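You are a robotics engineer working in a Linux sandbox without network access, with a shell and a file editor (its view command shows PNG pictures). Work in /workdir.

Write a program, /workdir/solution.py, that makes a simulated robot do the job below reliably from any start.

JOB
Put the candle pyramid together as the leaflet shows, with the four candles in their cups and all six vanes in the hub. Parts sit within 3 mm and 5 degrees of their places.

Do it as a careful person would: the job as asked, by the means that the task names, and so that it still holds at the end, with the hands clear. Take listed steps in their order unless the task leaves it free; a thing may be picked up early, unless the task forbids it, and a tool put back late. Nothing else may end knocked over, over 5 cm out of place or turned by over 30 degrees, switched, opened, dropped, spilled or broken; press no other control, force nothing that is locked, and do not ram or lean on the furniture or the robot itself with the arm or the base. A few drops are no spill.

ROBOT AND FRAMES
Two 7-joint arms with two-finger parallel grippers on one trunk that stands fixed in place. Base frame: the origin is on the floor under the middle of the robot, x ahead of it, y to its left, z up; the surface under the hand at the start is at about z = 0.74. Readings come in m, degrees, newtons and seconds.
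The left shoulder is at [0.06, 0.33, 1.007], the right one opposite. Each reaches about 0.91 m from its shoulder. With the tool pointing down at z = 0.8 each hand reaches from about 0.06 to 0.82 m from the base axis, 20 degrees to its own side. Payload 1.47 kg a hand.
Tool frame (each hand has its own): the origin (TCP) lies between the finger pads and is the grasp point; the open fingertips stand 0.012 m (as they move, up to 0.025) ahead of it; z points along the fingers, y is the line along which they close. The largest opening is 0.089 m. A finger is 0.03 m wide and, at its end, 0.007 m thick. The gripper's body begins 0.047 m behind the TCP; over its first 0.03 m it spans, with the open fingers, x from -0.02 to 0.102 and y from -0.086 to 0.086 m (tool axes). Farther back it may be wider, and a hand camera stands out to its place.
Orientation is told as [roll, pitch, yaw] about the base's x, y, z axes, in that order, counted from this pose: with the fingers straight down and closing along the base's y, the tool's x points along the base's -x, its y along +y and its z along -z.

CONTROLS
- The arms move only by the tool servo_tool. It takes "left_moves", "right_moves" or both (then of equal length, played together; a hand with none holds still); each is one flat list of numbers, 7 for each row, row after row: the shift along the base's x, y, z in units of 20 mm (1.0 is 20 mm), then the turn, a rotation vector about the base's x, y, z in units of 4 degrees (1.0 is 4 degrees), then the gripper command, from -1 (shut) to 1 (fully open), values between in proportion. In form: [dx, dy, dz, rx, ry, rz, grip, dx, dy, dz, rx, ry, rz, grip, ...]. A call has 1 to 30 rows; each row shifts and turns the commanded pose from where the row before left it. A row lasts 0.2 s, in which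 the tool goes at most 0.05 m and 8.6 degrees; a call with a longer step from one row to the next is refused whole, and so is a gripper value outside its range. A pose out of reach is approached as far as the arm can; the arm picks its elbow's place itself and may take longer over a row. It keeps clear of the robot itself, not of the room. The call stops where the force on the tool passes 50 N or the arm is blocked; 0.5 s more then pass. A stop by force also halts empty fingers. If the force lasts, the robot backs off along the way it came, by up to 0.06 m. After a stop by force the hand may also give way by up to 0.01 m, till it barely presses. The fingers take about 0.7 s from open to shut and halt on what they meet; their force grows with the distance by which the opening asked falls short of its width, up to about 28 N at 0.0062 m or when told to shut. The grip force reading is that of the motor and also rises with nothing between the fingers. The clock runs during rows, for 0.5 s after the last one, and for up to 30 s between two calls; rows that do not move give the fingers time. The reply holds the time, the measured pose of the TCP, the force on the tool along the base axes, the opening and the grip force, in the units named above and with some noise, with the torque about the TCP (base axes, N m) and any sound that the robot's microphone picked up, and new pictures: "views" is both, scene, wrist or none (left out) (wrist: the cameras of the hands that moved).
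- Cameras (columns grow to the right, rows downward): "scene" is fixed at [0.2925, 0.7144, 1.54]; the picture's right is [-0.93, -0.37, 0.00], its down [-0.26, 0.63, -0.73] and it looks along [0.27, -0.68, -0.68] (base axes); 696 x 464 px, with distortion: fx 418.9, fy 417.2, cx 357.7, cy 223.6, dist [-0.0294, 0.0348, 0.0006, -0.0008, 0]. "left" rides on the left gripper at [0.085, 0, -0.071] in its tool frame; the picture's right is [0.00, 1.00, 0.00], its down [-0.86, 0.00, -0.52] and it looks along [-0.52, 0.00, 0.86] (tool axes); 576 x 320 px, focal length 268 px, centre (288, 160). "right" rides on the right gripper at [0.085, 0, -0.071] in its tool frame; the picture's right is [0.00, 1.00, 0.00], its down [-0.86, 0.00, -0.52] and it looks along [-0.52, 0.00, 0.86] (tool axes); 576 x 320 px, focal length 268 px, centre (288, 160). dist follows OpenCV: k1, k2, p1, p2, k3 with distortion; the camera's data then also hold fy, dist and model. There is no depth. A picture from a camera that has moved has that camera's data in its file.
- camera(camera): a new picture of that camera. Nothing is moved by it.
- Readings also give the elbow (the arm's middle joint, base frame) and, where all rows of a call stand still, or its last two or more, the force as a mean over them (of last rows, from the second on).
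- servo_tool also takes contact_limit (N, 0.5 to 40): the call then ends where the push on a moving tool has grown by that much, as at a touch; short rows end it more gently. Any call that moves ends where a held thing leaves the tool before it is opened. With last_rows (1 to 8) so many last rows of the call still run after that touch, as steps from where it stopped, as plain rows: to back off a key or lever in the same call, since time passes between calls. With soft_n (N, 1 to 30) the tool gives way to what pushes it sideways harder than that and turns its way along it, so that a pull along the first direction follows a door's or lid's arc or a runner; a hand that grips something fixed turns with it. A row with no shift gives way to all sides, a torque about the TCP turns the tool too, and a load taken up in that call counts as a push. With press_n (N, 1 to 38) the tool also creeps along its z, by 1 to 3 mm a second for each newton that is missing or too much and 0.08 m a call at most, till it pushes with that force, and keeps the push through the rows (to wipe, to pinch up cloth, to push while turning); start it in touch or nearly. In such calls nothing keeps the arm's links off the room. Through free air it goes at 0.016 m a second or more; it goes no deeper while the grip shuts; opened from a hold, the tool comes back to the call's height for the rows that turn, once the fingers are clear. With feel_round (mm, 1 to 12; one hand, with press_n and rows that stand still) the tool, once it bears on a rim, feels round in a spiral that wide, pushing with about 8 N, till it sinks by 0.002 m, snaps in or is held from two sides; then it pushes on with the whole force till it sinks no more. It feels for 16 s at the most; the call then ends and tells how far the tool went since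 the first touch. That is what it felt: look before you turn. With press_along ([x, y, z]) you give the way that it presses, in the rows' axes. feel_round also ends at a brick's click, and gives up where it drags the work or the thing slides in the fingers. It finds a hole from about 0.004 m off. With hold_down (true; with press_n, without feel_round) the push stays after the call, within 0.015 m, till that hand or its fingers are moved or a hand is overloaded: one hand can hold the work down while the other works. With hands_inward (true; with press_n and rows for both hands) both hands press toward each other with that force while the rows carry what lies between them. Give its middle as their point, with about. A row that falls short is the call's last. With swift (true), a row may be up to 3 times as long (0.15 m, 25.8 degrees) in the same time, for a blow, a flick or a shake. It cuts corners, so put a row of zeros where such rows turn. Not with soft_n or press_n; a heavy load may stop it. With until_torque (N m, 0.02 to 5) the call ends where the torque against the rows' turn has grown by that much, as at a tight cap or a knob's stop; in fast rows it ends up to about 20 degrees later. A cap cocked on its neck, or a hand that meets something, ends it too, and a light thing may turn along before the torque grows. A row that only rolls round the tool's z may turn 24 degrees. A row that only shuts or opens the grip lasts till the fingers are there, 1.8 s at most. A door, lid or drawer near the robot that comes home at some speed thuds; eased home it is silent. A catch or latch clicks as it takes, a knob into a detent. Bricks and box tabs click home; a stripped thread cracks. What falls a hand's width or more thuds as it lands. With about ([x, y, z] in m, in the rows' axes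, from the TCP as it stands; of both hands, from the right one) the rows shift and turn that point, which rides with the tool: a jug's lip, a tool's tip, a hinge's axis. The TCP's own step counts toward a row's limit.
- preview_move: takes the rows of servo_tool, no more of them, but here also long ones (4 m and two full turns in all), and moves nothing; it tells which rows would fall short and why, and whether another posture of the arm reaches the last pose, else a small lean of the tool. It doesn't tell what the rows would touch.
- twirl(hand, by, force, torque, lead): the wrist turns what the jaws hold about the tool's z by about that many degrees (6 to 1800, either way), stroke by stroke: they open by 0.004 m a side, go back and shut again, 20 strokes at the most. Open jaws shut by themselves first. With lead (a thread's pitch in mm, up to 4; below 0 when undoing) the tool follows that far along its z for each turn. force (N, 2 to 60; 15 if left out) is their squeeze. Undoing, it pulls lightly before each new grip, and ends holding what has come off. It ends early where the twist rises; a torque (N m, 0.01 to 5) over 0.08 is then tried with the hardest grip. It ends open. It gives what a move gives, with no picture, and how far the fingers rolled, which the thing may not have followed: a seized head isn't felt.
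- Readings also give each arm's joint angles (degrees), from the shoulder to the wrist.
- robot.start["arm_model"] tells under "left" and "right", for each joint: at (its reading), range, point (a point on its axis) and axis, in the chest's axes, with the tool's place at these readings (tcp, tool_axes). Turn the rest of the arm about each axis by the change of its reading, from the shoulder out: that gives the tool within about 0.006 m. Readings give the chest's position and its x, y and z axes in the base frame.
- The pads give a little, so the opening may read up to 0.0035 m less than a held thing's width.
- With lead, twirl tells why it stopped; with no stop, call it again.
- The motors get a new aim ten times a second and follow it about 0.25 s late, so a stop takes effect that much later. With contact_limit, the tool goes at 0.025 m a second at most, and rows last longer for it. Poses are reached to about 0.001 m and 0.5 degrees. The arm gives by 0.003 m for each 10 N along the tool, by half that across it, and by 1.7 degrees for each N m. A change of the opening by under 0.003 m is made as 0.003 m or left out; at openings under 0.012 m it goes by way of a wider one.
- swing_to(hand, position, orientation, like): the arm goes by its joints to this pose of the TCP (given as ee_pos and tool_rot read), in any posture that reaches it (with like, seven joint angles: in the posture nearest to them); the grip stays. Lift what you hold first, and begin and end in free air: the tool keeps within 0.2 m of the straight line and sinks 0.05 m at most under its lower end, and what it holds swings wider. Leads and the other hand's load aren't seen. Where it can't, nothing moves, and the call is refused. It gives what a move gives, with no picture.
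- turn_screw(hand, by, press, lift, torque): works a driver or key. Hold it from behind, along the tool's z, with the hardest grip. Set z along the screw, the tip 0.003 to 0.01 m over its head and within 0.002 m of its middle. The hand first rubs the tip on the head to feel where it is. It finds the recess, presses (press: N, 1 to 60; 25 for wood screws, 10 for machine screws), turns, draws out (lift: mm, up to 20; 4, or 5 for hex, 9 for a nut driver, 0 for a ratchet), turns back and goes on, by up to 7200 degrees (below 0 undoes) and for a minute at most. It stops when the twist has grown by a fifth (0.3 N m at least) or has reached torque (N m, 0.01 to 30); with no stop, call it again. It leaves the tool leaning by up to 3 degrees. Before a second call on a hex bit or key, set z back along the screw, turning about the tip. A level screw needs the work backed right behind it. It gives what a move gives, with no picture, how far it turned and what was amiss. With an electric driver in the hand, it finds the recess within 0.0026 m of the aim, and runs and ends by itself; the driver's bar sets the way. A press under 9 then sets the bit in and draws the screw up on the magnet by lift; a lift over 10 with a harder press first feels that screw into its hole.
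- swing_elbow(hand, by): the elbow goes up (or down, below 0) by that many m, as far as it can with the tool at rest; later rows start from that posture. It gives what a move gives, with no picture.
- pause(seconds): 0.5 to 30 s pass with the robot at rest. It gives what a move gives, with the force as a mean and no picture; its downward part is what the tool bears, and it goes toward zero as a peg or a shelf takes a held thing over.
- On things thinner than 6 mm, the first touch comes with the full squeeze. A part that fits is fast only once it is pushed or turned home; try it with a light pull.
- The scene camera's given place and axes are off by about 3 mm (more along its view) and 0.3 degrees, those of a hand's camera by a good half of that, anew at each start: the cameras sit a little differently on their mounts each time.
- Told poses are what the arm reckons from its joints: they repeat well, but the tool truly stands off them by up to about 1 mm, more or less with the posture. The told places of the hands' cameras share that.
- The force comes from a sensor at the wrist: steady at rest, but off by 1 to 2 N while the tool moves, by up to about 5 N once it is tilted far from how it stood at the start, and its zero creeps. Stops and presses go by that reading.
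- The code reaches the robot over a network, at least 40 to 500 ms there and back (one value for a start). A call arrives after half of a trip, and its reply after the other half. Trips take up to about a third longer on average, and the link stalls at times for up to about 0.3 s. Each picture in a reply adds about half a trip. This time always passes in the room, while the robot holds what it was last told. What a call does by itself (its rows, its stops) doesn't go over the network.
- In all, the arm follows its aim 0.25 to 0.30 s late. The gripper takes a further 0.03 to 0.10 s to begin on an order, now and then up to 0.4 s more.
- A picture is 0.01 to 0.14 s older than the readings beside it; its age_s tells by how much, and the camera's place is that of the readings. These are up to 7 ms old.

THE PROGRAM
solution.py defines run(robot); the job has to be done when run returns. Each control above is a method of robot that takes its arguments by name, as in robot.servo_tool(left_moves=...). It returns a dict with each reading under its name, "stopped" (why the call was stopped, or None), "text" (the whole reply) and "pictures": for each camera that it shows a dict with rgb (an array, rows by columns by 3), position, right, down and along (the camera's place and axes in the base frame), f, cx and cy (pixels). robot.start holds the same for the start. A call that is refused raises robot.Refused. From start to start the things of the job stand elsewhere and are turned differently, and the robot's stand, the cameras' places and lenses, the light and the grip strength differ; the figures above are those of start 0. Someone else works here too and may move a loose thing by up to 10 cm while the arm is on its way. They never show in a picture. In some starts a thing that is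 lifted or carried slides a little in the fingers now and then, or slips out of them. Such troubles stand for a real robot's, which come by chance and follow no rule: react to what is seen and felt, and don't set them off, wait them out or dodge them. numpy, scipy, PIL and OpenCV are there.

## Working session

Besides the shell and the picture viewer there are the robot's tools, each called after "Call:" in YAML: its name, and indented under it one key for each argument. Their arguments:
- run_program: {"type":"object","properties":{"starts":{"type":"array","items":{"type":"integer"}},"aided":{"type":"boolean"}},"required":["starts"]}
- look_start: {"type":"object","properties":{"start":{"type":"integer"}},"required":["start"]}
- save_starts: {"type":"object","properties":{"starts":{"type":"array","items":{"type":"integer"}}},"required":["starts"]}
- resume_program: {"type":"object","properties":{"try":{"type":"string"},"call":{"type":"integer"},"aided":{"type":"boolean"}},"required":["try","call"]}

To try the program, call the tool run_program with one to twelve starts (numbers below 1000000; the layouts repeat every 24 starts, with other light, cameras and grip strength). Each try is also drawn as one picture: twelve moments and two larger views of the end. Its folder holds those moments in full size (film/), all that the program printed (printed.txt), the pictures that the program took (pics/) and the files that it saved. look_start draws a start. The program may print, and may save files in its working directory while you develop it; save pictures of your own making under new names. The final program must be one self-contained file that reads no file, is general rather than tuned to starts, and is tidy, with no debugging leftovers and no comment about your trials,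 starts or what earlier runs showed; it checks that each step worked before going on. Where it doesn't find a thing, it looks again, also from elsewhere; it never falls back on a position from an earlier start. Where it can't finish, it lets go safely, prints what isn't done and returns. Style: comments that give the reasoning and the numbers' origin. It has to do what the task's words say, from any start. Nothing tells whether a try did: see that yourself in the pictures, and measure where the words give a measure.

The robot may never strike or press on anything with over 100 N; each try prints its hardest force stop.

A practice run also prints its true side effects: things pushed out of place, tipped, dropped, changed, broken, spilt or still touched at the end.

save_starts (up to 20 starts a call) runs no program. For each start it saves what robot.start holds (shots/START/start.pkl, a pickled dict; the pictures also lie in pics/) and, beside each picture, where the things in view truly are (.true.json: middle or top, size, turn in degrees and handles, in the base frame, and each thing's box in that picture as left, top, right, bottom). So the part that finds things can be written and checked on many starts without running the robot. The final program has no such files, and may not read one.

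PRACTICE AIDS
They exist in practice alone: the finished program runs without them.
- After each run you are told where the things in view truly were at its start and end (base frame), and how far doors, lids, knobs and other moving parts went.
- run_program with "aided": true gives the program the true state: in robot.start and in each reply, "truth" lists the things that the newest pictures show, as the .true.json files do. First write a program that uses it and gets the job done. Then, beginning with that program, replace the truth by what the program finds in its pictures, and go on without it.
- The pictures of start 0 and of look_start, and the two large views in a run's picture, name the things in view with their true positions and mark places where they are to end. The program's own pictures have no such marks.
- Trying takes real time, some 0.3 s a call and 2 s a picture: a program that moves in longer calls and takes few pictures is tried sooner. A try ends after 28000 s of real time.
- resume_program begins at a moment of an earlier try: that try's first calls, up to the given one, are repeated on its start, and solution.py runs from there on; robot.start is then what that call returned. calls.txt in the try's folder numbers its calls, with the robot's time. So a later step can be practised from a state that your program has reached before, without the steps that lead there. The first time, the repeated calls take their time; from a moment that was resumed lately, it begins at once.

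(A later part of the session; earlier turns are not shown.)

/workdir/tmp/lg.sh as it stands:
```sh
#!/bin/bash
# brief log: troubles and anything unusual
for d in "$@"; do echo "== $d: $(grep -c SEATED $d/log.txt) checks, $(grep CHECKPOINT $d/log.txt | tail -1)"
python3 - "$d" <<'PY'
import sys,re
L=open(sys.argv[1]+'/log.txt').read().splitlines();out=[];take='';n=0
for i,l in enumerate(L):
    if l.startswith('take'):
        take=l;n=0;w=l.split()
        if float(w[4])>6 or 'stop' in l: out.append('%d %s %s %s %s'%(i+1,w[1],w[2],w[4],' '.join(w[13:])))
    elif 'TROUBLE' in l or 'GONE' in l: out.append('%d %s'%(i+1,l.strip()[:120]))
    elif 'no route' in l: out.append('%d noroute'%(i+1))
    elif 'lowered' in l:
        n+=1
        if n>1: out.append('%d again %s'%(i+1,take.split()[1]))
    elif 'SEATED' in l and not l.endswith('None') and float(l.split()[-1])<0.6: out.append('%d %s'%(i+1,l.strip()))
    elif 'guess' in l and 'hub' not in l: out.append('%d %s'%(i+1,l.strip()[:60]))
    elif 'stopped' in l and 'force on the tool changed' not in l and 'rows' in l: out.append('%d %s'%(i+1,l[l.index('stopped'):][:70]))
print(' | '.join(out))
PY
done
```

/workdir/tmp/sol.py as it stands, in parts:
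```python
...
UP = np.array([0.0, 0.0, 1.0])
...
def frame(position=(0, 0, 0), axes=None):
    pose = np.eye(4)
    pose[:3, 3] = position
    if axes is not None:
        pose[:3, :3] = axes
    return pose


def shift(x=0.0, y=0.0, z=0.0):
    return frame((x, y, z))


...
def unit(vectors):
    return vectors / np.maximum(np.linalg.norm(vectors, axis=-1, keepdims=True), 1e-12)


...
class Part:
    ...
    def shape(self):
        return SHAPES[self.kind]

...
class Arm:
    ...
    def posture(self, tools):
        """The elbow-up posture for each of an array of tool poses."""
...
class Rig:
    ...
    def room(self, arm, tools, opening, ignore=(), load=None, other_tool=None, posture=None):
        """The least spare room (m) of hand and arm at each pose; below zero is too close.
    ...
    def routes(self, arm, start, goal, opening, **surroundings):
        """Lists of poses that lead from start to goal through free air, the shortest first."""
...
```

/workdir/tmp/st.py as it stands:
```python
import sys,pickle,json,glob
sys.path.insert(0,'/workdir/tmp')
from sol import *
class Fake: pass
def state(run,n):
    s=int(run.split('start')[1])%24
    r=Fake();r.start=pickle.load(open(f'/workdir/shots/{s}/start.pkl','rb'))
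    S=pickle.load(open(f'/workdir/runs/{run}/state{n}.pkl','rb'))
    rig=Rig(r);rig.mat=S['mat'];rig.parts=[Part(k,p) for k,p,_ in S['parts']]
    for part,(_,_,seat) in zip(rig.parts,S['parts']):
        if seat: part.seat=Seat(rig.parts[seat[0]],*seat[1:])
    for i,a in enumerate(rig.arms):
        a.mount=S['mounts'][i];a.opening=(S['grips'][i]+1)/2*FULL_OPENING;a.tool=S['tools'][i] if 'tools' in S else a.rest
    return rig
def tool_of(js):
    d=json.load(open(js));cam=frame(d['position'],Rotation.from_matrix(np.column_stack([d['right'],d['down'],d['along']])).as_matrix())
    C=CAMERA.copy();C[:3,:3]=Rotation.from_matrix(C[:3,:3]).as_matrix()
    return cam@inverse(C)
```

Call:
run_program:
  starts: [27,28,29,31,38,39]
  aided: true

```text
start 27: the program ran to its end; ended at 1217 s after 674 calls; force stops 0; side effects: none; picture: runs/022_start27/film.png
truly, at the start (base frame, m): pyramid base middle [0.448, -0.117, 0.764], turned 41.0 degrees; turntable middle [0.84, -0.173, 0.848], turned -115.0 degrees; wooden fir tree middle [0.482, -0.476, 0.777], turned 76.0 degrees; pillar middle [0.695, -0.382, 0.825], turned -111.0 degrees; pillar middle [0.677, -0.429, 0.825], turned -111.0 degrees; bridge bar middle [0.46, 0.18, 0.747], turned -75.0 degrees; candle middle [0.54, -0.34, 0.781], turned -100.0 degrees; candle middle [0.585, -0.347, 0.781], turned -100.0 degrees; candle middle [0.532, -0.385, 0.781], turned -100.0 degrees; candle middle [0.577, -0.393, 0.781], turned -100.0 degrees; vane hub middle [0.571, 0.207, 0.765], turned -74.0 degrees; vane middle [0.669, 0.409, 0.753], turned 22.0 degrees; vane middle [0.718, 0.317, 0.763], turned -2.0 degrees; vane middle [0.717, 0.265, 0.763], turned -2.0 degrees; vane middle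 [0.715, 0.213, 0.763], turned -2.0 degrees; vane middle [0.437, 0.344, 0.753], turned 180.0 degrees
truly, at the end (base frame, m): pyramid base middle [0.448, -0.117, 0.764], turned 41.0 degrees; turntable middle [0.448, -0.118, 0.872], turned -80.0 degrees; wooden fir tree middle [0.448, -0.118, 0.855], turned -87.0 degrees; pillar middle [0.507, -0.066, 0.844], turned 11.0 degrees; pillar middle [0.39, -0.169, 0.844], turned -93.0 degrees; bridge bar middle [0.448, -0.118, 0.914], turned -139.0 degrees; candle middle [0.529, -0.133, 0.799], turned -1.0 degrees; candle middle [0.443, -0.035, 0.799], turned -1.0 degrees; candle middle [0.366, -0.102, 0.799], turned 84.0 degrees; candle middle [0.453, -0.2, 0.799], turned -140.0 degrees; vane hub middle [0.447, -0.118, 0.966], turned 27.0 degrees; vane middle [0.452, -0.039, 0.966], turned 87.0 degrees; vane middle [0.377, -0.154, 0.965], turned -153.0 degrees; vane middle [0.518, -0.082, 0.966], turned 27.0 degrees; vane middle [0.443, -0.197, 0.965], turned -93.0 degrees; vane middle [0.381, -0.075, 0.966], turned 147.0 degrees
The candle pyramid is put together.

start 28: the program ran to its end; ended at 1231 s after 672 calls; force stops 0; side effects: none; picture: runs/022_start28/film.png
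truly, at the start (base frame, m): pyramid base middle [0.417, -0.061, 0.764], turned 11.0 degrees; turntable middle [0.803, -0.25, 0.838], turned -5.0 degrees; wooden fir tree middle [0.537, -0.401, 0.777], turned 175.0 degrees; pillar middle [0.693, -0.401, 0.825], turned -117.0 degrees; pillar middle [0.671, -0.446, 0.825], turned -117.0 degrees; bridge bar middle [0.412, 0.208, 0.747], turned -84.0 degrees; candle middle [0.4, -0.351, 0.781], turned -52.0 degrees; candle middle [0.436, -0.323, 0.781], turned -52.0 degrees; candle middle [0.428, -0.387, 0.781], turned -52.0 degrees; candle middle [0.465, -0.359, 0.781], turned -52.0 degrees; vane hub middle [0.508, 0.163, 0.765], turned -110.0 degrees; vane middle [0.723, 0.375, 0.763], turned 0.0 degrees; vane middle [0.688, 0.473, 0.753], turned -23.0 degrees; vane middle [0.504, 0.302, 0.753], turned 52.0 degrees; vane middle [0.723, 0.219, 0.763], turned 0.0 degrees; vane middle [0.723, 0.167, 0.763], turned 0.0 degrees
truly, at the end (base frame, m): pyramid base middle [0.417, -0.061, 0.764], turned 11.0 degrees; turntable middle [0.418, -0.061, 0.872], turned 62.0 degrees; wooden fir tree middle [0.418, -0.061, 0.855], turned -108.0 degrees; pillar middle [0.494, -0.045, 0.844], turned 132.0 degrees; pillar middle [0.341, -0.076, 0.844], turned 161.0 degrees; bridge bar middle [0.418, -0.061, 0.914], turned -169.0 degrees; candle middle [0.48, -0.114, 0.799], turned -132.0 degrees; candle middle [0.38, -0.134, 0.799], turned -115.0 degrees; candle middle [0.454, 0.013, 0.799], turned 49.0 degrees; candle middle [0.354, -0.007, 0.799], turned 100.0 degrees; vane hub middle [0.419, -0.061, 0.966], turned 161.0 degrees; vane middle [0.344, -0.035, 0.966], turned 161.0 degrees; vane middle [0.434, -0.139, 0.965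], turned -79.0 degrees; vane middle [0.359, -0.113, 0.966], turned -139.0 degrees; candle block middle [0.432, -0.355, 0.75], turned -52.0 degrees
The candle pyramid is put together.

start 29: the program ran to its end; ended at 2016 s after 1219 calls; force stops 0; side effects: none; picture: runs/022_start29/film.png
truly, at the start (base frame, m): pyramid base middle [0.665, 0.038, 0.764], turned -87.0 degrees; turntable middle [0.548, -0.376, 0.848], turned 176.0 degrees; wooden fir tree middle [0.443, 0.048, 0.777], turned -111.0 degrees; pillar middle [0.814, -0.282, 0.825], turned -93.0 degrees; pillar middle [0.811, -0.332, 0.825], turned -93.0 degrees; bridge bar middle [0.535, 0.3, 0.747], turned -87.0 degrees; candle middle [0.543, -0.225, 0.781], turned -69.0 degrees; candle middle [0.586, -0.208, 0.781], turned -69.0 degrees; candle middle [0.56, -0.267, 0.781], turned -69.0 degrees; candle middle [0.603, -0.251, 0.781], turned -69.0 degrees; vane hub middle [0.62, 0.243, 0.765], turned -90.0 degrees; vane middle [0.725, 0.583, 0.753], turned -168.0 degrees; vane middle [0.527, 0.456, 0.753], turned 152.0 degrees; vane middle [0.762, 0.383, 0.763], turned 4.0 degrees; vane middle [0.765, 0.331, 0.763], turned 4.0 degrees; vane middle [0.769, 0.279, 0.763], turned 4.0 degrees
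truly, at the end (base frame, m): pyramid base middle [0.665, 0.038, 0.764], turned -87.0 degrees; turntable middle [0.665, 0.038, 0.872], turned -148.0 degrees; wooden fir tree middle [0.665, 0.039, 0.855], turned 145.0 degrees; pillar middle [0.661, 0.116, 0.844], turned -57.0 degrees; pillar middle [0.668, -0.04, 0.844], turned -57.0 degrees; bridge bar middle [0.665, 0.037, 0.914], turned -87.0 degrees; candle middle [0.733, -0.01, 0.799], turned -175.0 degrees; candle middle [0.727, 0.092, 0.799], turned -74.0 degrees; candle middle [0.602, -0.016, 0.799], turned -29.0 degrees; candle middle [0.597, 0.086, 0.799], turned 10.0 degrees; vane hub middle [0.665, 0.038, 0.966], turned 138.0 degrees; vane middle [0.649, -0.039, 0.966], turned -102.0 degrees; vane middle [0.59, 0.014, 0.966], turned -162.0 degrees; vane middle [0.607, 0.092, 0.965], turned 138.0 degrees; vane middle [0.741, 0.062, 0.965], turned 18.0 degrees; vane middle [0.724, -0.015, 0.966], turned -42.0 degrees
Setback: found no way to a seat for the candle.
Setback: found no way to a seat for the candle.
Setback: found no way to a seat for the candle.
Setback: found no way to a seat for the candle.
Setback: found no way to a seat for the candle.
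Setback: found no way to a seat for the candle.
Setback: found no way to a seat for the candle.
Setback: found no way to a seat for the candle.
Setback: the vane has rolled over where it was laid down.
Setback: found no way to take up the next part.
Setback: found no way to take up the next part.
Setback: found no way to take up the next part.
Setback: found no way to take up the next part.
The candle pyramid is put together.

start 31: the program ran to its end; ended at 1312 s after 714 calls; force stops 0; side effects: none; picture: runs/022_start31/film.png
truly, at the start (base frame, m): pyramid base middle [0.559, -0.1, 0.764], turned -86.0 degrees; turntable middle [0.74, -0.311, 0.854], turned -111.0 degrees; wooden fir tree middle [0.368, -0.131, 0.777], turned -21.0 degrees; pillar middle [0.703, -0.461, 0.825], turned -122.0 degrees; pillar middle [0.676, -0.503, 0.825], turned -122.0 degrees; bridge bar middle [0.396, 0.16, 0.747], turned 39.0 degrees; candle middle [0.468, -0.351, 0.781], turned -57.0 degrees; candle middle [0.507, -0.327, 0.781], turned -57.0 degrees; candle middle [0.493, -0.39, 0.781], turned -57.0 degrees; candle middle [0.532, -0.365, 0.781], turned -57.0 degrees; vane hub middle [0.583, 0.166, 0.765], turned -12.0 degrees; vane middle [0.723, 0.325, 0.763], turned 0.0 degrees; vane middle [0.757, 0.439, 0.753], turned 7.0 degrees; vane middle [0.723, 0.221, 0.763], turned 0.0 degrees; vane middle [0.723, 0.169, 0.763], turned 0.0 degrees; vane middle [0.471, 0.29, 0.753], turned 145.0 degrees
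truly, at the end (base frame, m): pyramid base middle [0.559, -0.1, 0.764], turned -86.0 degrees; turntable middle [0.558, -0.099, 0.872], turned -87.0 degrees; wooden fir tree middle [0.558, -0.1, 0.855], turned -50.0 degrees; pillar middle [0.554, -0.022, 0.844], turned 169.0 degrees; pillar middle [0.564, -0.178, 0.844], turned -88.0 degrees; bridge bar middle [0.559, -0.1, 0.914], turned 94.0 degrees; candle middle [0.621, -0.045, 0.799], turned -134.0 degrees; candle middle [0.497, -0.155, 0.799], turned 40.0 degrees; candle middle [0.627, -0.146, 0.799], turned -32.0 degrees; candle middle [0.49, -0.053, 0.799], turned 96.0 degrees; vane hub middle [0.557, -0.099, 0.966], turned -102.0 degrees; vane middle [0.541, -0.176, 0.966], turned -102.0 degrees; vane middle [0.574, -0.021, 0.965], turned 78.0 degrees; vane middle [0.633, -0.075, 0.966], turned 18.0 degrees; vane middle [0.616, -0.152, 0.966], turned -42.0 degrees; vane middle [0.499, -0.046, 0.965], turned 138.0 degrees
Setback: the vane has rolled over where it was laid down.
The candle pyramid is put together.

start 38: the program ran to its end; ended at 716 s after 421 calls; force stops 0; side effects: none; picture: runs/022_start38/film.png
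truly, at the start (base frame, m): pyramid base middle [0.619, -0.057, 0.764], turned -80.0 degrees; turntable middle [0.696, -0.261, 0.854], turned -89.0 degrees; wooden fir tree middle [0.422, -0.229, 0.777], turned 168.0 degrees; pillar middle [0.693, -0.39, 0.825], turned -106.0 degrees; pillar middle [0.679, -0.438, 0.825], turned -106.0 degrees; bridge bar middle [0.601, 0.288, 0.747], turned 94.0 degrees; candle middle [0.55, -0.262, 0.781], turned -90.0 degrees; candle middle [0.596, -0.262, 0.781], turned -90.0 degrees; candle middle [0.55, -0.308, 0.781], turned -90.0 degrees; candle middle [0.596, -0.308, 0.781], turned -90.0 degrees; vane hub middle [0.589, 0.129, 0.765], turned -89.0 degrees; vane middle [0.723, 0.375, 0.763], turned 0.0 degrees; vane middle [0.342, 0.057, 0.753], turned 117.0 degrees; vane middle [0.657, 0.466, 0.753], turned -156.0 degrees; vane middle [0.723, 0.219, 0.763], turned 0.0 degrees; vane middle [0.723, 0.167, 0.763], turned 0.0 degrees
truly, at the end (base frame, m): pyramid base middle [0.618, -0.057, 0.764], turned -81.0 degrees; turntable middle [0.618, -0.057, 0.872], turned -70.0 degrees; wooden fir tree middle [0.618, -0.057, 0.855], turned -179.0 degrees; pillar middle [0.606, 0.02, 0.844], turned 174.0 degrees; pillar middle [0.631, -0.134, 0.844], turned -80.0 degrees; bridge bar middle [0.618, -0.057, 0.914], turned -81.0 degrees; candle middle [0.546, -0.017, 0.799], turned 27.0 degrees; candle middle [0.562, -0.118, 0.799], turned 139.0 degrees; candle middle [0.675, 0.004, 0.799], turned -170.0 degrees; candle middle [0.691, -0.097, 0.799], turned -57.0 degrees; vane hub middle [0.589, 0.129, 0.765], turned -89.0 degrees; vane middle [0.723, 0.375, 0.763], turned 0.0 degrees; vane middle [0.342, 0.057, 0.753],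 turned 117.0 degrees; vane middle [0.657, 0.466, 0.753], turned -156.0 degrees; vane middle [0.723, 0.219, 0.763], turned 0.0 degrees; vane middle [0.723, 0.167, 0.763], turned 0.0 degrees
Setback: found no way to a seat for the candle.
Setback: found no way to a seat for the candle.
Setback: no free way back for the right arm.
Setback: no free way back for the right arm.
Setback: no free way back for the right arm.
Setback: no free way back for the right arm.
Setback: no free way back for the right arm.
Setback: no free way back for the right arm.
Setback: no free way back for the right arm.
Setback: no free way back for the right arm.
Setback: no free way back for the right arm.
Setback: no free way back for the right arm.
Not done; still to be put in: 1 x hub, 6 x vane.

start 39: the program ran to its end; ended at 1441 s after 901 calls; force stops 0; side effects: none; picture: runs/022_start39/film.png
truly, at the start (base frame, m): pyramid base middle [0.509, 0.04, 0.764], turned -23.0 degrees; turntable middle [0.877, -0.145, 0.848], turned -103.0 degrees; wooden fir tree middle [0.747, -0.439, 0.777], turned 119.0 degrees; pillar middle [0.707, -0.307, 0.825], turned -92.0 degrees; pillar middle [0.705, -0.357, 0.825], turned -92.0 degrees; bridge bar middle [0.464, 0.336, 0.747], turned 109.0 degrees; candle middle [0.533, -0.254, 0.781], turned -112.0 degrees; candle middle [0.576, -0.271, 0.781], turned -112.0 degrees; candle middle [0.516, -0.297, 0.781], turned -112.0 degrees; candle middle [0.559, -0.314, 0.781], turned -112.0 degrees; vane hub middle [0.594, 0.243, 0.765], turned 5.0 degrees; vane middle [0.773, 0.425, 0.763], turned 0.0 degrees; vane middle [0.741, 0.529, 0.753], turned 32.0 degrees; vane middle [0.606, 0.339, 0.753], turned -166.0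 degrees; vane middle [0.773, 0.269, 0.763], turned 0.0 degrees; vane middle [0.773, 0.217, 0.763], turned 0.0 degrees
truly, at the end (base frame, m): pyramid base middle [0.509, 0.04, 0.764], turned -23.0 degrees; turntable middle [0.51, 0.039, 0.872], turned -15.0 degrees; wooden fir tree middle [0.51, 0.039, 0.855], turned 47.0 degrees; pillar middle [0.581, 0.009, 0.844], turned -52.0 degrees; pillar middle [0.437, 0.07, 0.844], turned -170.0 degrees; bridge bar middle [0.51, 0.039, 0.914], turned 157.0 degrees; candle middle [0.531, -0.041, 0.799], turned 79.0 degrees; candle middle [0.437, -0.001, 0.799], turned 98.0 degrees; candle middle [0.488, 0.119, 0.799], turned 26.0 degrees; candle middle [0.582, 0.08, 0.799], turned -90.0 degrees; vane hub middle [0.51, 0.038, 0.966], turned -143.0 degrees; vane middle [0.573, 0.085, 0.966], turned 37.0 degrees; vane middle [0.518, -0.04, 0.965], turned -83.0 degrees; vane middle [0.5, 0.117, 0.966], turned 97.0 degrees; vane middle [0.446, -0.009, 0.965], turned -143.0 degrees; vane middle [0.582, 0.007, 0.965], turned -23.0 degrees
Setback: the turntable isn't in the fingers as it should be.
Setback: can't find the tree.
Setback: the vane has slipped out of the left hand.
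The candle pyramid is put together.
```

```bash
cd /workdir; tmp/lg.sh runs/022_* | cut -c1-1500; n=$(grep -n "no free way" runs/022_start38/log.txt | head -1 | cut -d: -f1); sed -n "$((n-14)),$((n+3))p" runs/022_start38/log.txt | cut -c1-250
```

```text
== runs/022_start27: 16 checks, CHECKPOINT 18 seated 16 t 1144.2 cpu 87
238 again tree | 252 again tree | 278 again tree | 423 noroute | 864 vane left 6.7 3 second
== runs/022_start28: 16 checks, CHECKPOINT 18 seated 16 t 1179.3 cpu 84
225 again tree | 239 again tree | 264 again tree
== runs/022_start29: 16 checks, CHECKPOINT 35 seated 16 t 1965.8 cpu 140
443 TROUBLE found no way to a seat for the candle | 467 TROUBLE found no way to a seat for the candle | 510 noroute | 511 TROUBLE found no way to a seat for the candle | 536 noroute | 537 TROUBLE found no way to a seat for the candle | 578 TROUBLE found no way to a seat for the candle | 603 TROUBLE found no way to a seat for the candle | 644 noroute | 645 TROUBLE found no way to a seat for the candle | 670 noroute | 671 TROUBLE found no way to a seat for the candle | 710 noroute | 750 noroute | 782 guess candle [-4.8, 0.3, 1.2, 0.3, 2.7, 0.4] [0.58, 0.62, 0. | 1136 vane left 7.7 12 stop | 1154 TROUBLE the vane has rolled over where it was laid down | 1186 GONE vane [0.391 0.321 0.748] | 1197 noroute | 1198 TROUBLE found no way to take up the next part | 1236 noroute | 1237 TROUBLE found no way to take up the next part | 1274 noroute | 1275 TROUBLE found no way to take up the next part | 1313 noroute | 1314 TROUBLE found no way to take up the next part | 1351 noroute | 1353 vane left 7.6 2 second
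== runs/022_start31: 16 checks, CHECKPOINT 19 seated 16 t 1241.2 cpu 109
173 vane left 5.8 12 stop | 191 TROUBLE the vane has rolled over where it was laid down | 251 GONE vane [0.458 0.083 0.747] | 379 guess pillar [0.5, 0.0, 1.0, 0.0, -0.2, 0.0] [0.54, 0.34, 0. | 387 guess pillar [-0.1, 0.0, -0.2, 0.0, -0.1, 0.0] [0.59, 0.31,  | 397 guess pillar [0.0, 0.0, 0.1, 0.0, 0.0, 0.0] [0.56, 0.31, 0.3 | 426 guess pillar [-0.7, 0.0, 0.8, 0.0, 0.0, 0.0] [0.57, 0.37, 0. | 434 guess pillar [-1.0, 0.1, 0.4, 0.0, 0.1, 0.0] [0.58, 0.37, 0. | 444 guess pillar [-1.0, 0.0, 0.8, 0.0, 0.1, 0.0] [0.56, 0.35, 0. | 520 guess candle [-0.6, 0.4, -0.4, 1.0, -0.7, -0.2] [0.48, 0.49, | 534 guess candle [-1.2, 0.2, 0.7, 0.3, 1.1, 0.0] [0.61, 0.55, 0. | 596 guess candle [-0.4, 0.4, -0.6, 0.8, 0.9, -0.1] [0.65, 0.65,  | 604 guess candle [0.6, 0.0, -0.5, 0.0, -0.4, 0.0] [0.56, 0.5, 0. | 642 guess candle [3.7, 0.1, 9.1, 0.5, -1.1, -0.1] [0.59, 0.59, 0 | 652 guess candle [0.3, -0.8, -1.9, -1.4, -0.2, 0.3] [0.67, 0.65, | 831 guess vane [0.3, -0.1, -0.5, -0.4, 0.1, -0.2] [0.62, 0.62, 0 | 1015 guess vane [0.1, 0.5, 0.4, -1.4, 0.4, -0.6] [0.57, 0.45, 0.5 | 1050 guess vane [0.0, 0.0, -0.3, 0.1, 0.3, 0.1] [0.58, 0.58, 0.46
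== runs/022_start38: 9 checks, CHECKPOINT 23 seated 9 t 715.6 cpu 66
489 noroute | 490 TROUBLE found no way to a seat for the candle | 547 noroute | 548 TROUBLE found no way to a seat for the candle | 622 noroute | 625 noroute | 626 TROUBLE no free way back for the right arm | 628 noroute | 629 noroute | 630 TROUBLE no free way back for the right arm | 632 noroute | 633 noroute | 634 TROUBLE no free way back for the right arm | 636 noroute | 637 noroute | 638 TROUBLE no free way back for the right arm | 640 noroute | 641 noroute | 642 TROUBLE no free way back for the right arm | 644 noroute | 645 noroute | 646 TROUBLE no free way back for the right arm | 648 noroute | 649 noroute | 650 TROUBLE no free way back for the right arm | 652 noroute | 653 noroute | 654 TROUBLE no free way back for the right arm | 656 noroute | 657 noroute | 658 TROUBLE no free way back for the right arm | 660 noroute | 661 noroute | 662 TROUBLE no free way back for the right arm | 663 noroute | 664 noroute
== runs/022_start39: 16 checks, CHECKPOINT 21 seated 16 t 1386.0 cpu 136
250 vane left 11.6 2 stop | 287 guess turntable [-0.6, -0.2, 0.3, -0.1, 0.3, 0.1] [0.46, 0.3 | 291 TROUBLE the turntable isn't in the fingers as it should be | 293 noroute | 421 TROUBLE can't find the tree | 545 guess pillar [1.2, 0.8, -0.4, 0.4, -0.5, -0.1] [0.55, 0.35,  | 553 guess pillar [0.8, 0.3, -0.1, 0.2, -0.2, -0.1] [0.54, 0.39,  | 563 guess pillar [0.4, 0.1, -0.2, 0.0, -0.1, 0.0] [0.5, 0.35, 0. | 591 guess pillar [0.1, 0.1, -0.4, -0.1, -0.9, 0.0] [0.47, 0.39,  | 599 guess pillar [-2.4, 0.0, 1.5, -0.3, 0.7, 0.1] [0.46, 0.35, 0 | 609 guess pillar [-1.4, 0.0, 0.5, -0.2, 0.5, 0.1] [0.51, 0.34, 0 | 619 SEATED pillar [0.0, 0.0, -0.9, 0.1, 0.5, 0.0] 0.584574 | 757 noroute | 764 guess candle [-0.1, 0.3, -0.8, 0.6, 0.4, 0.0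] [0.68, 0.68, 0 | 782 guess candle [4.2, -0.4, 11.4, -0.5, -1.4, 0.0] [0.54, 0.5,  | 806 noroute | 821 guess candle [0.7, 0.0, -0.3, 0.4, 0.5, -0.1] [0.49, 0.49, 0 | 831 guess candle [4.6, 0.1, 11.5, -1.0, 0.5, 0.3] [0.43, 0.42, 0 | 1190 stopped in row 22 (left hand): the held thing left the tool; the comma | 1191 TROUBLE the vane has slipped out of the left hand | 1229 vane left 6.5 15 second
       candle    sup 0.75 n 119 fill 0.94 d [0.1, -0.2, -0.1, -0.2, 0.4, 0.1] T [0.5, 0.5, 2.1] tilt 1.1/1.0
       base      sup 0.69 n 887 fill 0.76 d [0.5, 0.2, 0.2, 0.0, 0.1, 0.0] T [0.9, -0.5, -0.3] tilt 0.1/0.0
   measured [-0.7, -0.3, 0.5, -0.5, 1.1, 0.2] F [0.1 0.1 0.5]
         rows right 3 err [-0.1, 0.0, 0.0, 0.0, 0.0, 0.0] F [0.2 0.3 0.6] w 31.5   t 701.6
         rows right 11 err [0.0, -0.7, -0.1, 0.0, 0.0, 0.0] F [ 0.3 -0.3  0.3] w 31.5   t 704.5
    fit 67 views [106, 107] offs [[-1.7, -0.7, -0.0]]
       candle    sup 0.83 n 215 fill 0.97 d [-0.5, 0.3, -1.1, 0.6, 0.6, 0.0] T [0.2, -0.7, 1.5] tilt 0.9/0.0
       base      sup 0.71 n 971 fill 0.77 d [-0.1, -0.2, 0.2, 0.0, 0.1, -0.1] T [0.6, -0.4, -0.3] tilt 0.1/0.0
   SEATED candle [-0.5, 0.3, -1.1, 0.6, 0.6, 0.0] 0.8347204
CHECKPOINT 14 seated 9 t 704.5 cpu 55
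      no route right [ 0.31  -0.53   1.097]
         rows left 30 err [-1.7, 0.1, 0.7, 0.0, 0.2, 0.1] F [ 0.1 -0.4  0. ] w 88.9   t 713.5
         rows left 6 err [0.2, 0.0, 0.4, 0.1, -0.2, 0.1] F [-0.1 -0.2  0. ] w 88.9 ELB [-38.  59.  -6.]  t 715.6
      no route right [ 0.31  -0.53   1.097]
TROUBLE no free way back for the right arm
CHECKPOINT 15 seated 9 t 715.6 cpu 57
      no route right [ 0.31  -0.53   1.097]
      no route right [ 0.31  -0.53   1.097]
```

```bash
cd /workdir && sed -n '480,490p;548,606p' runs/022_start38/log.txt | grep -v "sup \|  fit" | cut -c1-150 | head -40; cat > tmp/t_back.py <<'E'
import sys
sys.path.insert(0,'/workdir/tmp')
import sol
from st import *
sol.dbg=print
rig=state('022_start38',15)
arm=rig.arms[0]
ends=np.array([arm.tool,arm.rest]);po=arm.posture(ends)
print(arm.tool.round(2),po.strain,po.roll,po.wrist.round(2),rig.room(arm,ends,arm.opening))
inward=unit((arm.shoulder-arm.tool[:3,3])*(1,1,0))
for back in (0,.03,.06):
  for rise in (0,.05,.11,.18):
    t=np.array([frame(UP*rise+inward*pull)@arm.tool@shift(z=-back) for pull in (0,.02,.05,.09,.2)]);print(back,rise,arm.posture(t).strain.round(2),(rig.room(arm,t,arm.opening)*1000).round())
import time;t=time.time()
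print([len(w) for w in rig.routes(arm,arm.tool,arm.rest,arm.opening)],time.time()-t)
E
python3 tmp/t_back.py
```

```text
         rows right 24 err [0.6, -0.2, 1.4, -0.1, 0.2, -0.2] F [0.6 0.3 0.4] w 36.0   t 568.9
take candle right price 2.5 grip [-1.0, -1.7, 66.0, -83.3, 144.3, 11.0] w 14  
         rows right 6 err [-0.6, 0.3, 0.1, 0.2, 0.2, -0.3] F [0.5 0.1 0.2] w 36.0   t 572.6
         rows right 12 err [0.8, -0.5, -1.0, 0.0, 0.0, 0.0] F [ 0.4 -0.1  0.1] w 36.0   t 575.7
         rows right 3 err [0.0, -0.2, 0.0, -0.5, 0.0, 0.1] F [ 0.6 -0.3  0.1] w 14.0   t 577.4
         rows right 9 err [-0.2, -0.2, 0.3, 0.0, 0.0, 0.0] F [ 0.3 -0.2 -0.2] w 14.0   t 580.0
   weight candle 0.90 True
      no route right [ 0.691 -0.1    0.87 ]
TROUBLE found no way to a seat for the candle
TROUBLE found no way to a seat for the candle
CHECKPOINT 12 seated 8 t 609.8 cpu 51
         rows left 3 err [-0.2, 0.2, 0.0, 0.0, 0.0, 0.0] F [-0.1 -0.1  0.3] w 88.9 ELB [-52.  92. -14.]  t 614.6
         rows left 10 err [0.1, 0.4, 0.5, 0.1, 0.0, 0.2] F [-0.3 -0.3  0. ] w 88.9 ELB [-13.  85. -11.]  t 617.5
         rows left 7 err [0.4, -0.3, -0.7, 0.1, -0.1, -0.1] F [-0.6 -0.3  0.3] w 88.9   t 620.1
         rows left 7 err [-0.3, 0.0, 0.2, -0.2, 0.2, -0.1] F [-0.1 -0.5  0. ] w 88.9   t 622.7
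         rows left 10 err [-0.2, -0.5, 0.0, -0.3, -0.2, 0.2] F [-0.2 -0.3  0. ] w 88.9   t 625.8
         rows left 7 err [0.0, 0.0, 0.3, 0.4, 0.1, -0.3] F [-0.2 -0.3  0.1] w 88.9   t 628.4
         rows left 7 err [0.1, 0.0, -0.8, 0.0, 0.0, 0.4] F [-0.2 -0.3 -0.1] w 88.9   t 631.0
         rows left 15 err [0.8, -0.5, 0.2, -0.2, -0.1, -0.5] F [-0.3 -0.4  0.3] w 88.9 ELB [-71. 165. -44.]  t 635.2
         rows left 1 err [-0.7, 0.8, -0.2, 0.0, 0.0, 0.1] F [-0.3 -0.4  0.3] w 88.9 ELB [-42.  66.  -8.]  t 636.7
         rows right 16 err [0.7, -0.4, -0.4, 0.0, 0.2, 0.0] F [0.  0.2 0. ] w 14.0   t 642.6
         rows right 14 err [0.0, 0.5, -0.1, 0.0, -0.1, 0.1] F [ 0.  -0.2 -0.2] w 14.0   t 646.1
         rows right 10 err [0.3, -0.1, -0.4, 0.0, 0.0, 0.0] F [0.  0.1 1.1] w 14.0   t 648.8
         rows right 4 err [0.3, 0.0, 1.0, 0.0, 0.1, 0.0] F [0.3 0.  1.1] w 14.0   t 650.4
         rows right 3 err [0.0, -0.1, 0.0, 0.0, 0.0, 0.0] F [0.3 0.1 0.4] w 35.7   t 651.9
         rows right 11 err [-0.6, 0.5, -0.3, 0.0, 0.0, 0.0] F [0.  0.  0.2] w 35.7   t 654.8
CHECKPOINT 13 seated 8 t 654.8 cpu 53
         rows right 7 err [-0.4, -0.2, 0.5, -0.3, -0.2, -0.1] F [ 0.2 -0.4  0. ] w 35.7   t 657.9
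take candle right price 2.5 grip [-1.2, -4.4, 67.2, -93.9, 122.4, 25.2] w 14  
         rows right 6 err [0.6, -0.4, -0.9, 0.1, -0.1, -0.3] F [-0.3 -0.3  0. ] w 35.7   t 661.6
         rows right 12 err [-0.2, 0.1, 0.7, 0.0, 0.0, 0.0] F [ 0.1 -0.5  0.5] w 35.7   t 664.7
         rows right 3 err [0.1, 0.0, 0.0, 0.0, 0.0, 0.0] F [ 0.  -0.7  0.1] w 14.0   t 666.4
         rows right 9 err [-0.1, -0.8, 0.3, 0.0, 0.0, 0.0] F [-0.2  0.2  0.4] w 14.0   t 669.0
   weight candle 0.10 False
         rows right 30 err [0.7, 0.5, -1.7, 0.2, 0.3, 0.3] F [0.1 0.7 0.1] w 14.0   t 678.7
         rows right 4 err [0.0, -0.1, 1.3, 0.0, -0.4, -0.2] F [0.6 0.1 0.3] w 14.0   t 680.4
         rows left 30 err [0.9, 1.1, -0.5, -0.2, 0.2, 0.3] F [-0.2 -0.4  0.4] w 88.9   t 687.6
         rows left 6 err [0.0, 0.1, 1.4, 0.1, -0.1, 0.0] F [ 0.  -0.3  0. ] w 88.9   t 689.7
         rows right 7 err [-0.3, 0.1, -0.4, -0.4, 0.2, -0.1] F [0.1 0.2 0.7] w 14.0   t 692.5
[[ 0.35 -0.91 -0.21  0.71]
 [-0.78 -0.41  0.47 -0.13]
 [-0.51  0.   -0.86  0.88]
 [ 0.    0.    0.    1.  ]] [0.93302018 0.        ] [68.50733494  1.34019175] [[ 0.68 -0.25  1.11]
 [ 0.25 -0.48  1.34]] [0.01550068 0.03      ]
0 0 [0.93 0.71 0.37 0.   0.  ] [ 16.   4.  -9. -11.  30.]
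0 0.05 [1.04 0.82 0.49 0.04 0.  ] [ 30.  12. -10. -10.  30.]
0 0.11 [1.23 1.01 0.69 0.26 0.  ] [30. 30. 30. 30. 30.]
0 0.18 [1.52 1.3  0.99 0.58 0.  ] [30. 30. 30. 30. 30.]
0.03 0 [1.04 0.82 0.48 0.04 0.  ] [28. 14.  0. -5. 30.]
0.03 0.05 [1.17 0.95 0.62 0.19 0.  ] [30. 25. 13. 11. 30.]
0.03 0.11 [1.38 1.16 0.85 0.43 0.  ] [30. 30. 30. 30. 30.]
0.03 0.18 [1.7  1.49 1.18 0.78 0.  ] [30. 30. 30. 30. 30.]
0.06 0 [1.16 0.94 0.61 0.18 0.  ] [30. 23.  7.  2. 30.]
0.06 0.05 [1.32 1.09 0.78 0.35 0.  ] [30. 30. 30. 30. 30.]
0.06 0.11 [1.55 1.34 1.02 0.61 0.  ] [30. 30. 30. 30. 30.]
0.06 0.18 [1.9  1.69 1.38 0.99 0.  ] [30. 30. 30. 30. 30.]
[] 0.6095366477966309
```

```bash
cd /workdir && ls runs/022_start38/film | tail -3; python3 - <<'E'
import cv2
im=cv2.imread('/workdir/runs/022_start38/film.png');print(im.shape)
h=im.shape[0];cv2.imwrite('/workdir/tmp/v.png',im[int(h*0.56):])
E
```

```text
09_482s.png
10_600s.png
11_716s.png
(1000, 1280, 3)
```

View /workdir/tmp/v.png

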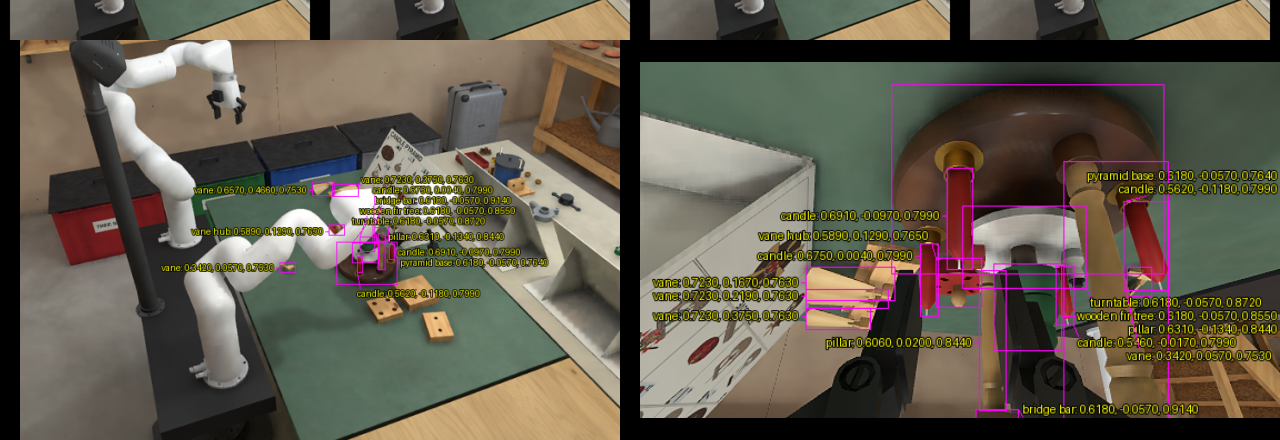

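```bash
cd /workdir && grep -n "CHECKPOINT\|^take" runs/022_start29/log.txt | awk -F: '$1>400 && $1<800' | cut -c1-110; sed -n '435,436p;1192,1197p' runs/022_start29/log.txt | cut -c1-230;  sed -n '1351,1353p' runs/022_start29/log.txt | cut -c1-200; echo; sed -n '276,293p' runs/022_start39/log.txt | grep -v rows | cut -c1-200; grep -n "tree" runs/022_start39/log.txt | head -20 | cut -c1-120; echo;  sed -n '218,280p' runs/022_start27/log.txt | grep "lowered\|measured\|tree  \|turntable" | cut -c1-150
```

```text
430:CHECKPOINT 9 seated 7 t 500.0 cpu 38
435:take candle left price 2.9 grip [-3.5, 6.1, 66.3, 69.2, 119.8, -28.7] w 14  
444:CHECKPOINT 10 seated 7 t 536.4 cpu 40
468:CHECKPOINT 11 seated 7 t 572.2 cpu 42
499:CHECKPOINT 12 seated 7 t 623.4 cpu 44
502:take candle left price 2.9 grip [-3.2, 3.2, 67.2, 58.0, 140.0, -15.5] w 14  
512:CHECKPOINT 13 seated 7 t 640.2 cpu 45
538:CHECKPOINT 14 seated 7 t 677.1 cpu 48
567:CHECKPOINT 15 seated 7 t 722.2 cpu 50
570:take candle left price 3.2 grip [0.0, 7.1, 66.3, 100.8, -100.8, 41.8] w 14  
579:CHECKPOINT 16 seated 7 t 742.1 cpu 51
604:CHECKPOINT 17 seated 7 t 777.8 cpu 52
634:CHECKPOINT 18 seated 7 t 828.6 cpu 55
636:take candle left price 3.1 grip [0.0, 7.1, 66.3, 100.8, -100.8, 41.8] w 14  
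646:CHECKPOINT 19 seated 7 t 843.1 cpu 57
672:CHECKPOINT 20 seated 7 t 883.6 cpu 61
704:CHECKPOINT 21 seated 7 t 935.8 cpu 62
712:take candle left price 3.9 grip [0.0, 24.2, 63.5, 90.7, -90.7, 52.4] w 14  
745:CHECKPOINT 22 seated 8 t 993.2 cpu 66
755:take candle right price 5.7 grip [7.9, -4.6, 63.5, -31.3, -116.8, -18.1] w 14  
793:CHECKPOINT 23 seated 9 t 1073.9 cpu 71
797:take hub left price 0.8 grip [-3.9, -2.2, 55.1, -39.0, 145.5, 10.4] w 20  
take candle left price 2.9 grip [-3.5, 6.1, 66.3, 69.2, 119.8, -28.7] w 14  
    fit 36 views [76] offs []
      preview: 27 right hand would fall short: row 22, 23, 24 (row 22: the arm would meet the other arm; short by 0.028 m and 4.0 degrees; another posture of the arm reaches the last pose)
      preview: 27 right hand would fall short: row 20, 21, 22, 23, 24 (row 20: the arm would meet the other arm; short by 0.005 m and 1.0 degrees; another posture of the arm reaches the last pose)
      preview: 29 right hand would fall short: row 25, 26 (row 25: the arm would meet the other arm; short by 0.027 m and 3.0 degrees; another posture of the arm reaches the last pose)
      preview: 31 right hand would fall short: row 14, 15, 16 (row 14: the arm would meet the other arm; short by 0.021 m and 3.0 degrees; another posture of the arm reaches the last pose)
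      preview: 33 right hand would fall short: row 15, 16, 17 (row 15: the arm would meet the other arm; short by 0.038 m and 4.0 degrees; another posture of the arm reaches the last pose)
      no route right [0.329 0.282 0.823]
      no route right [0.321 0.265 0.826]
         rows left 12 err [1.1, 0.2, -1.0, -0.1, 0.5, 0.2] F [-0.6 -0.4 -0.5] w 15.6   t 1871.6
take vane left price 7.6 grip [71.6, -22.7, -0.2, 19.4, 87.8, 147.0] w 2 second 

   weight turntable 0.60 False
    fit 25 views [29, 30] offs [[0.1, 0.1, 0.3]]
       turntable sup 0.45 n 393 fill 0.93 d [-1.2, -0.4, 2.8, -0.4, 0.1, 0.3] T [0.3, -3.9, -0.1] tilt 0.7/1.0
       base      sup 0.74 n 672 fill 0.58 d [0.2, -0.5, 0.2, 0.0, 0.0, -0.1] T [0.4, -0.5, -0.3] tilt 0.0/0.0
      guess turntable [-0.6, -0.2, 0.3, -0.1, 0.3, 0.1] [0.46, 0.35, 0.43, 0.28, 0.39, 0.28, 0.32, 0.27, 0.29, 0.29, 0.29, 0.28]
    fit 26 views [29, 30] offs [[0.0, -0.7, 0.9]]
       turntable sup 0.47 n 394 fill 0.96 d [0.1, 0.0, 1.2, 0.0, 0.0, 0.0] T [0.4, -2.9, -0.8] tilt 0.9/1.0
       base      sup 0.74 n 672 fill 0.57 d [-0.3, 0.7, -0.5, 0.0, 0.0, 0.0] T [0.4, 0.3, -1.0] tilt 0.0/0.0
TROUBLE the turntable isn't in the fingers as it should be
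CHECKPOINT 3 seated 0 t 202.6 cpu 32
      no route right [ 0.31  -0.53   1.097]
67:      try tree 0 0.59 0.51 0.39 [ 0.748 -0.434  0.778] 54 0
68:      try tree 1 0.39 0.34 0.18 [ 0.761 -0.418  0.758] -120 102
69:      try tree 1 0.38 0.35 0.21 [ 0.771 -0.45   0.758] 167 102
70:      try tree 1 0.37 0.30 0.21 [ 0.727 -0.443  0.758] -18 102
71:      try tree 1 0.36 0.33 0.21 [ 0.735 -0.424  0.758] -35 102
72:      try tree 1 0.36 0.31 0.27 [ 0.751 -0.461  0.758] 94 102
73:      try tree 1 0.15 0.31 0.19 [ 0.784 -0.467  0.758] 159 102
74:   found tree 0.90 [ 0.749 -0.439  0.777]
242:      try tree 0 0.50 0.45 0.34 [ 0.75  -0.441  0.778] 3 0
243:      try tree 1 0.33 0.25 0.24 [ 0.757 -0.422  0.758] -119 102
244:      try tree 1 0.32 0.29 0.22 [ 0.727 -0.443  0.758] 12 102
245:      try tree 1 0.30 0.28 0.22 [ 0.773 -0.445  0.758] 176 102
246:      try tree 1 0.30 0.25 0.25 [ 0.751 -0.461  0.758] 99 102
247:      try tree 1 0.29 0.27 0.24 [ 0.74  -0.424  0.758] -65 102
248:   found tree 0.79 [ 0.75  -0.44   0.778]
337:   found tree 0.00 None
385:      try tree 1 0.20 0.13 0.50 [ 0.758 -0.451  0.758] -91 102
386:      try tree 0 0.19 0.08 0.79 [ 0.754 -0.442  0.778] 14 0
387:      try tree 1 0.19 0.12 0.39 [ 0.767 -0.477  0.758] 94 102
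388:      try tree 1 0.18 0.11 0.17 [ 0.769 -0.452  0.758] 105 102

       tree      sup 0.85 n 400 fill 0.74 d [0.2, -0.1, -0.3, 0.1, 0.0, -0.1] T [0.6, -0.7, 0.5] tilt 0.4/0.0
       turntable sup 0.73 n 146 fill 0.67 d [0.0, 0.0, 0.0, -0.1, 0.4, 0.0] T [0.4, -2.2, 0.5] tilt 0.4/0.0
   lowered: [-1.0, 1.5, 160.1, 0.6, 0.0, 0.3] F [ 0.5 -1.5  0.7]
       tree      sup 0.84 n 403 fill 0.73 d [0.0, 0.2, 0.0, 0.0, -0.1, 0.1] T [0.5, -0.6, 0.8] tilt 0.7/0.0
       turntable sup 0.76 n 142 fill 0.67 d [0.0, 0.0, 0.0, -0.2, 0.1, 0.0] T [0.2, -2.3, 0.5] tilt 0.3/0.0
   measured [-0.7, -0.1, 161.3, 0.4, 0.2, 0.4] F [ 0.8 -0.6  0.2]
       tree      sup 0.85 n 401 fill 0.76 d [-0.1, -0.1, 0.2, 0.0, 0.0, 0.0] T [0.4, -1.1, 0.9] tilt 0.3/0.0
       turntable sup 0.80 n 150 fill 0.67 d [0.0, 0.0, 0.0, -0.7, 0.2, 0.0] T [0.9, -2.4, 0.5] tilt 0.7/0.0
   lowered: [0.0, 1.7, 157.4, 0.2, -0.9, 0.0] F [ 1.  -1.1  0.8]
       tree      sup 0.84 n 402 fill 0.76 d [0.1, -0.2, -0.3, 0.0, -0.1, 0.0] T [1.0, -1.3, 1.4] tilt 0.4/0.0
       turntable sup 0.79 n 139 fill 0.67 d [0.0, 0.0, 0.0, -0.5, 0.2, 0.0] T [1.2, -2.5, 0.4] tilt 0.5/0.0
   measured [0.5, 0.7, 159.0, 0.2, -0.7, 0.1] F [ 0.7 -1.2  0.2]
       tree      sup 0.86 n 400 fill 0.75 d [0.0, 0.1, 0.1, 0.0, 0.1, 0.0] T [0.9, -1.1, 0.5] tilt 0.2/0.0
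       turntable sup 0.80 n 150 fill 0.67 d [0.0, 0.0, 0.0, -0.5, 0.2, 0.0] T [0.9, -2.5, 0.4] tilt 0.6/0.0
   lowered: [-1.2, 0.0, 156.0, 0.2, -0.6, 0.0] F [ 1.  -1.7  0.1]
       tree      sup 0.84 n 401 fill 0.76 d [0.2, 0.0, 0.2, 0.0, -0.1, 0.0] T [0.5, -0.9, 0.9] tilt 0.6/0.0
       turntable sup 0.83 n 142 fill 0.67 d [0.0, 0.0, 0.0, -0.2, 0.2, 0.0] T [0.3, -2.0, 0.3] tilt 0.3/0.0
   measured [0.1, 0.6, 157.6, 0.2, 0.3, -0.1] F [ 0.8 -0.6  0.1]
       tree      sup 0.81 n 407 fill 0.71 d [0.0, -0.1, 0.1, 0.0, -0.1, 0.0] T [0.5, -1.0, 0.2] tilt 0.1/0.0
       turntable sup 0.70 n 172 fill 0.67 d [0.0, 0.0, 0.2, -0.2, 0.1, 0.0] T [0.6, -1.7, 0.9] tilt 0.2/0.0
       tree      sup 0.87 n 404 fill 0.73 d [-0.1, 0.1, -0.2, 0.0, 0.1, 0.1] T [0.3, -1.1, 0.7] tilt 0.2/0.0
       turntable sup 0.66 n 150 fill 0.67 d [0.0, 0.0, 0.0, -0.4, 0.3, 0.0] T [0.5, -1.8, 0.5] tilt 0.5/0.0
   lowered: [0.0, 0.0, 1.0, -0.2, -0.2, 0.0] F [ 0.3 -0.5  0.4]
```

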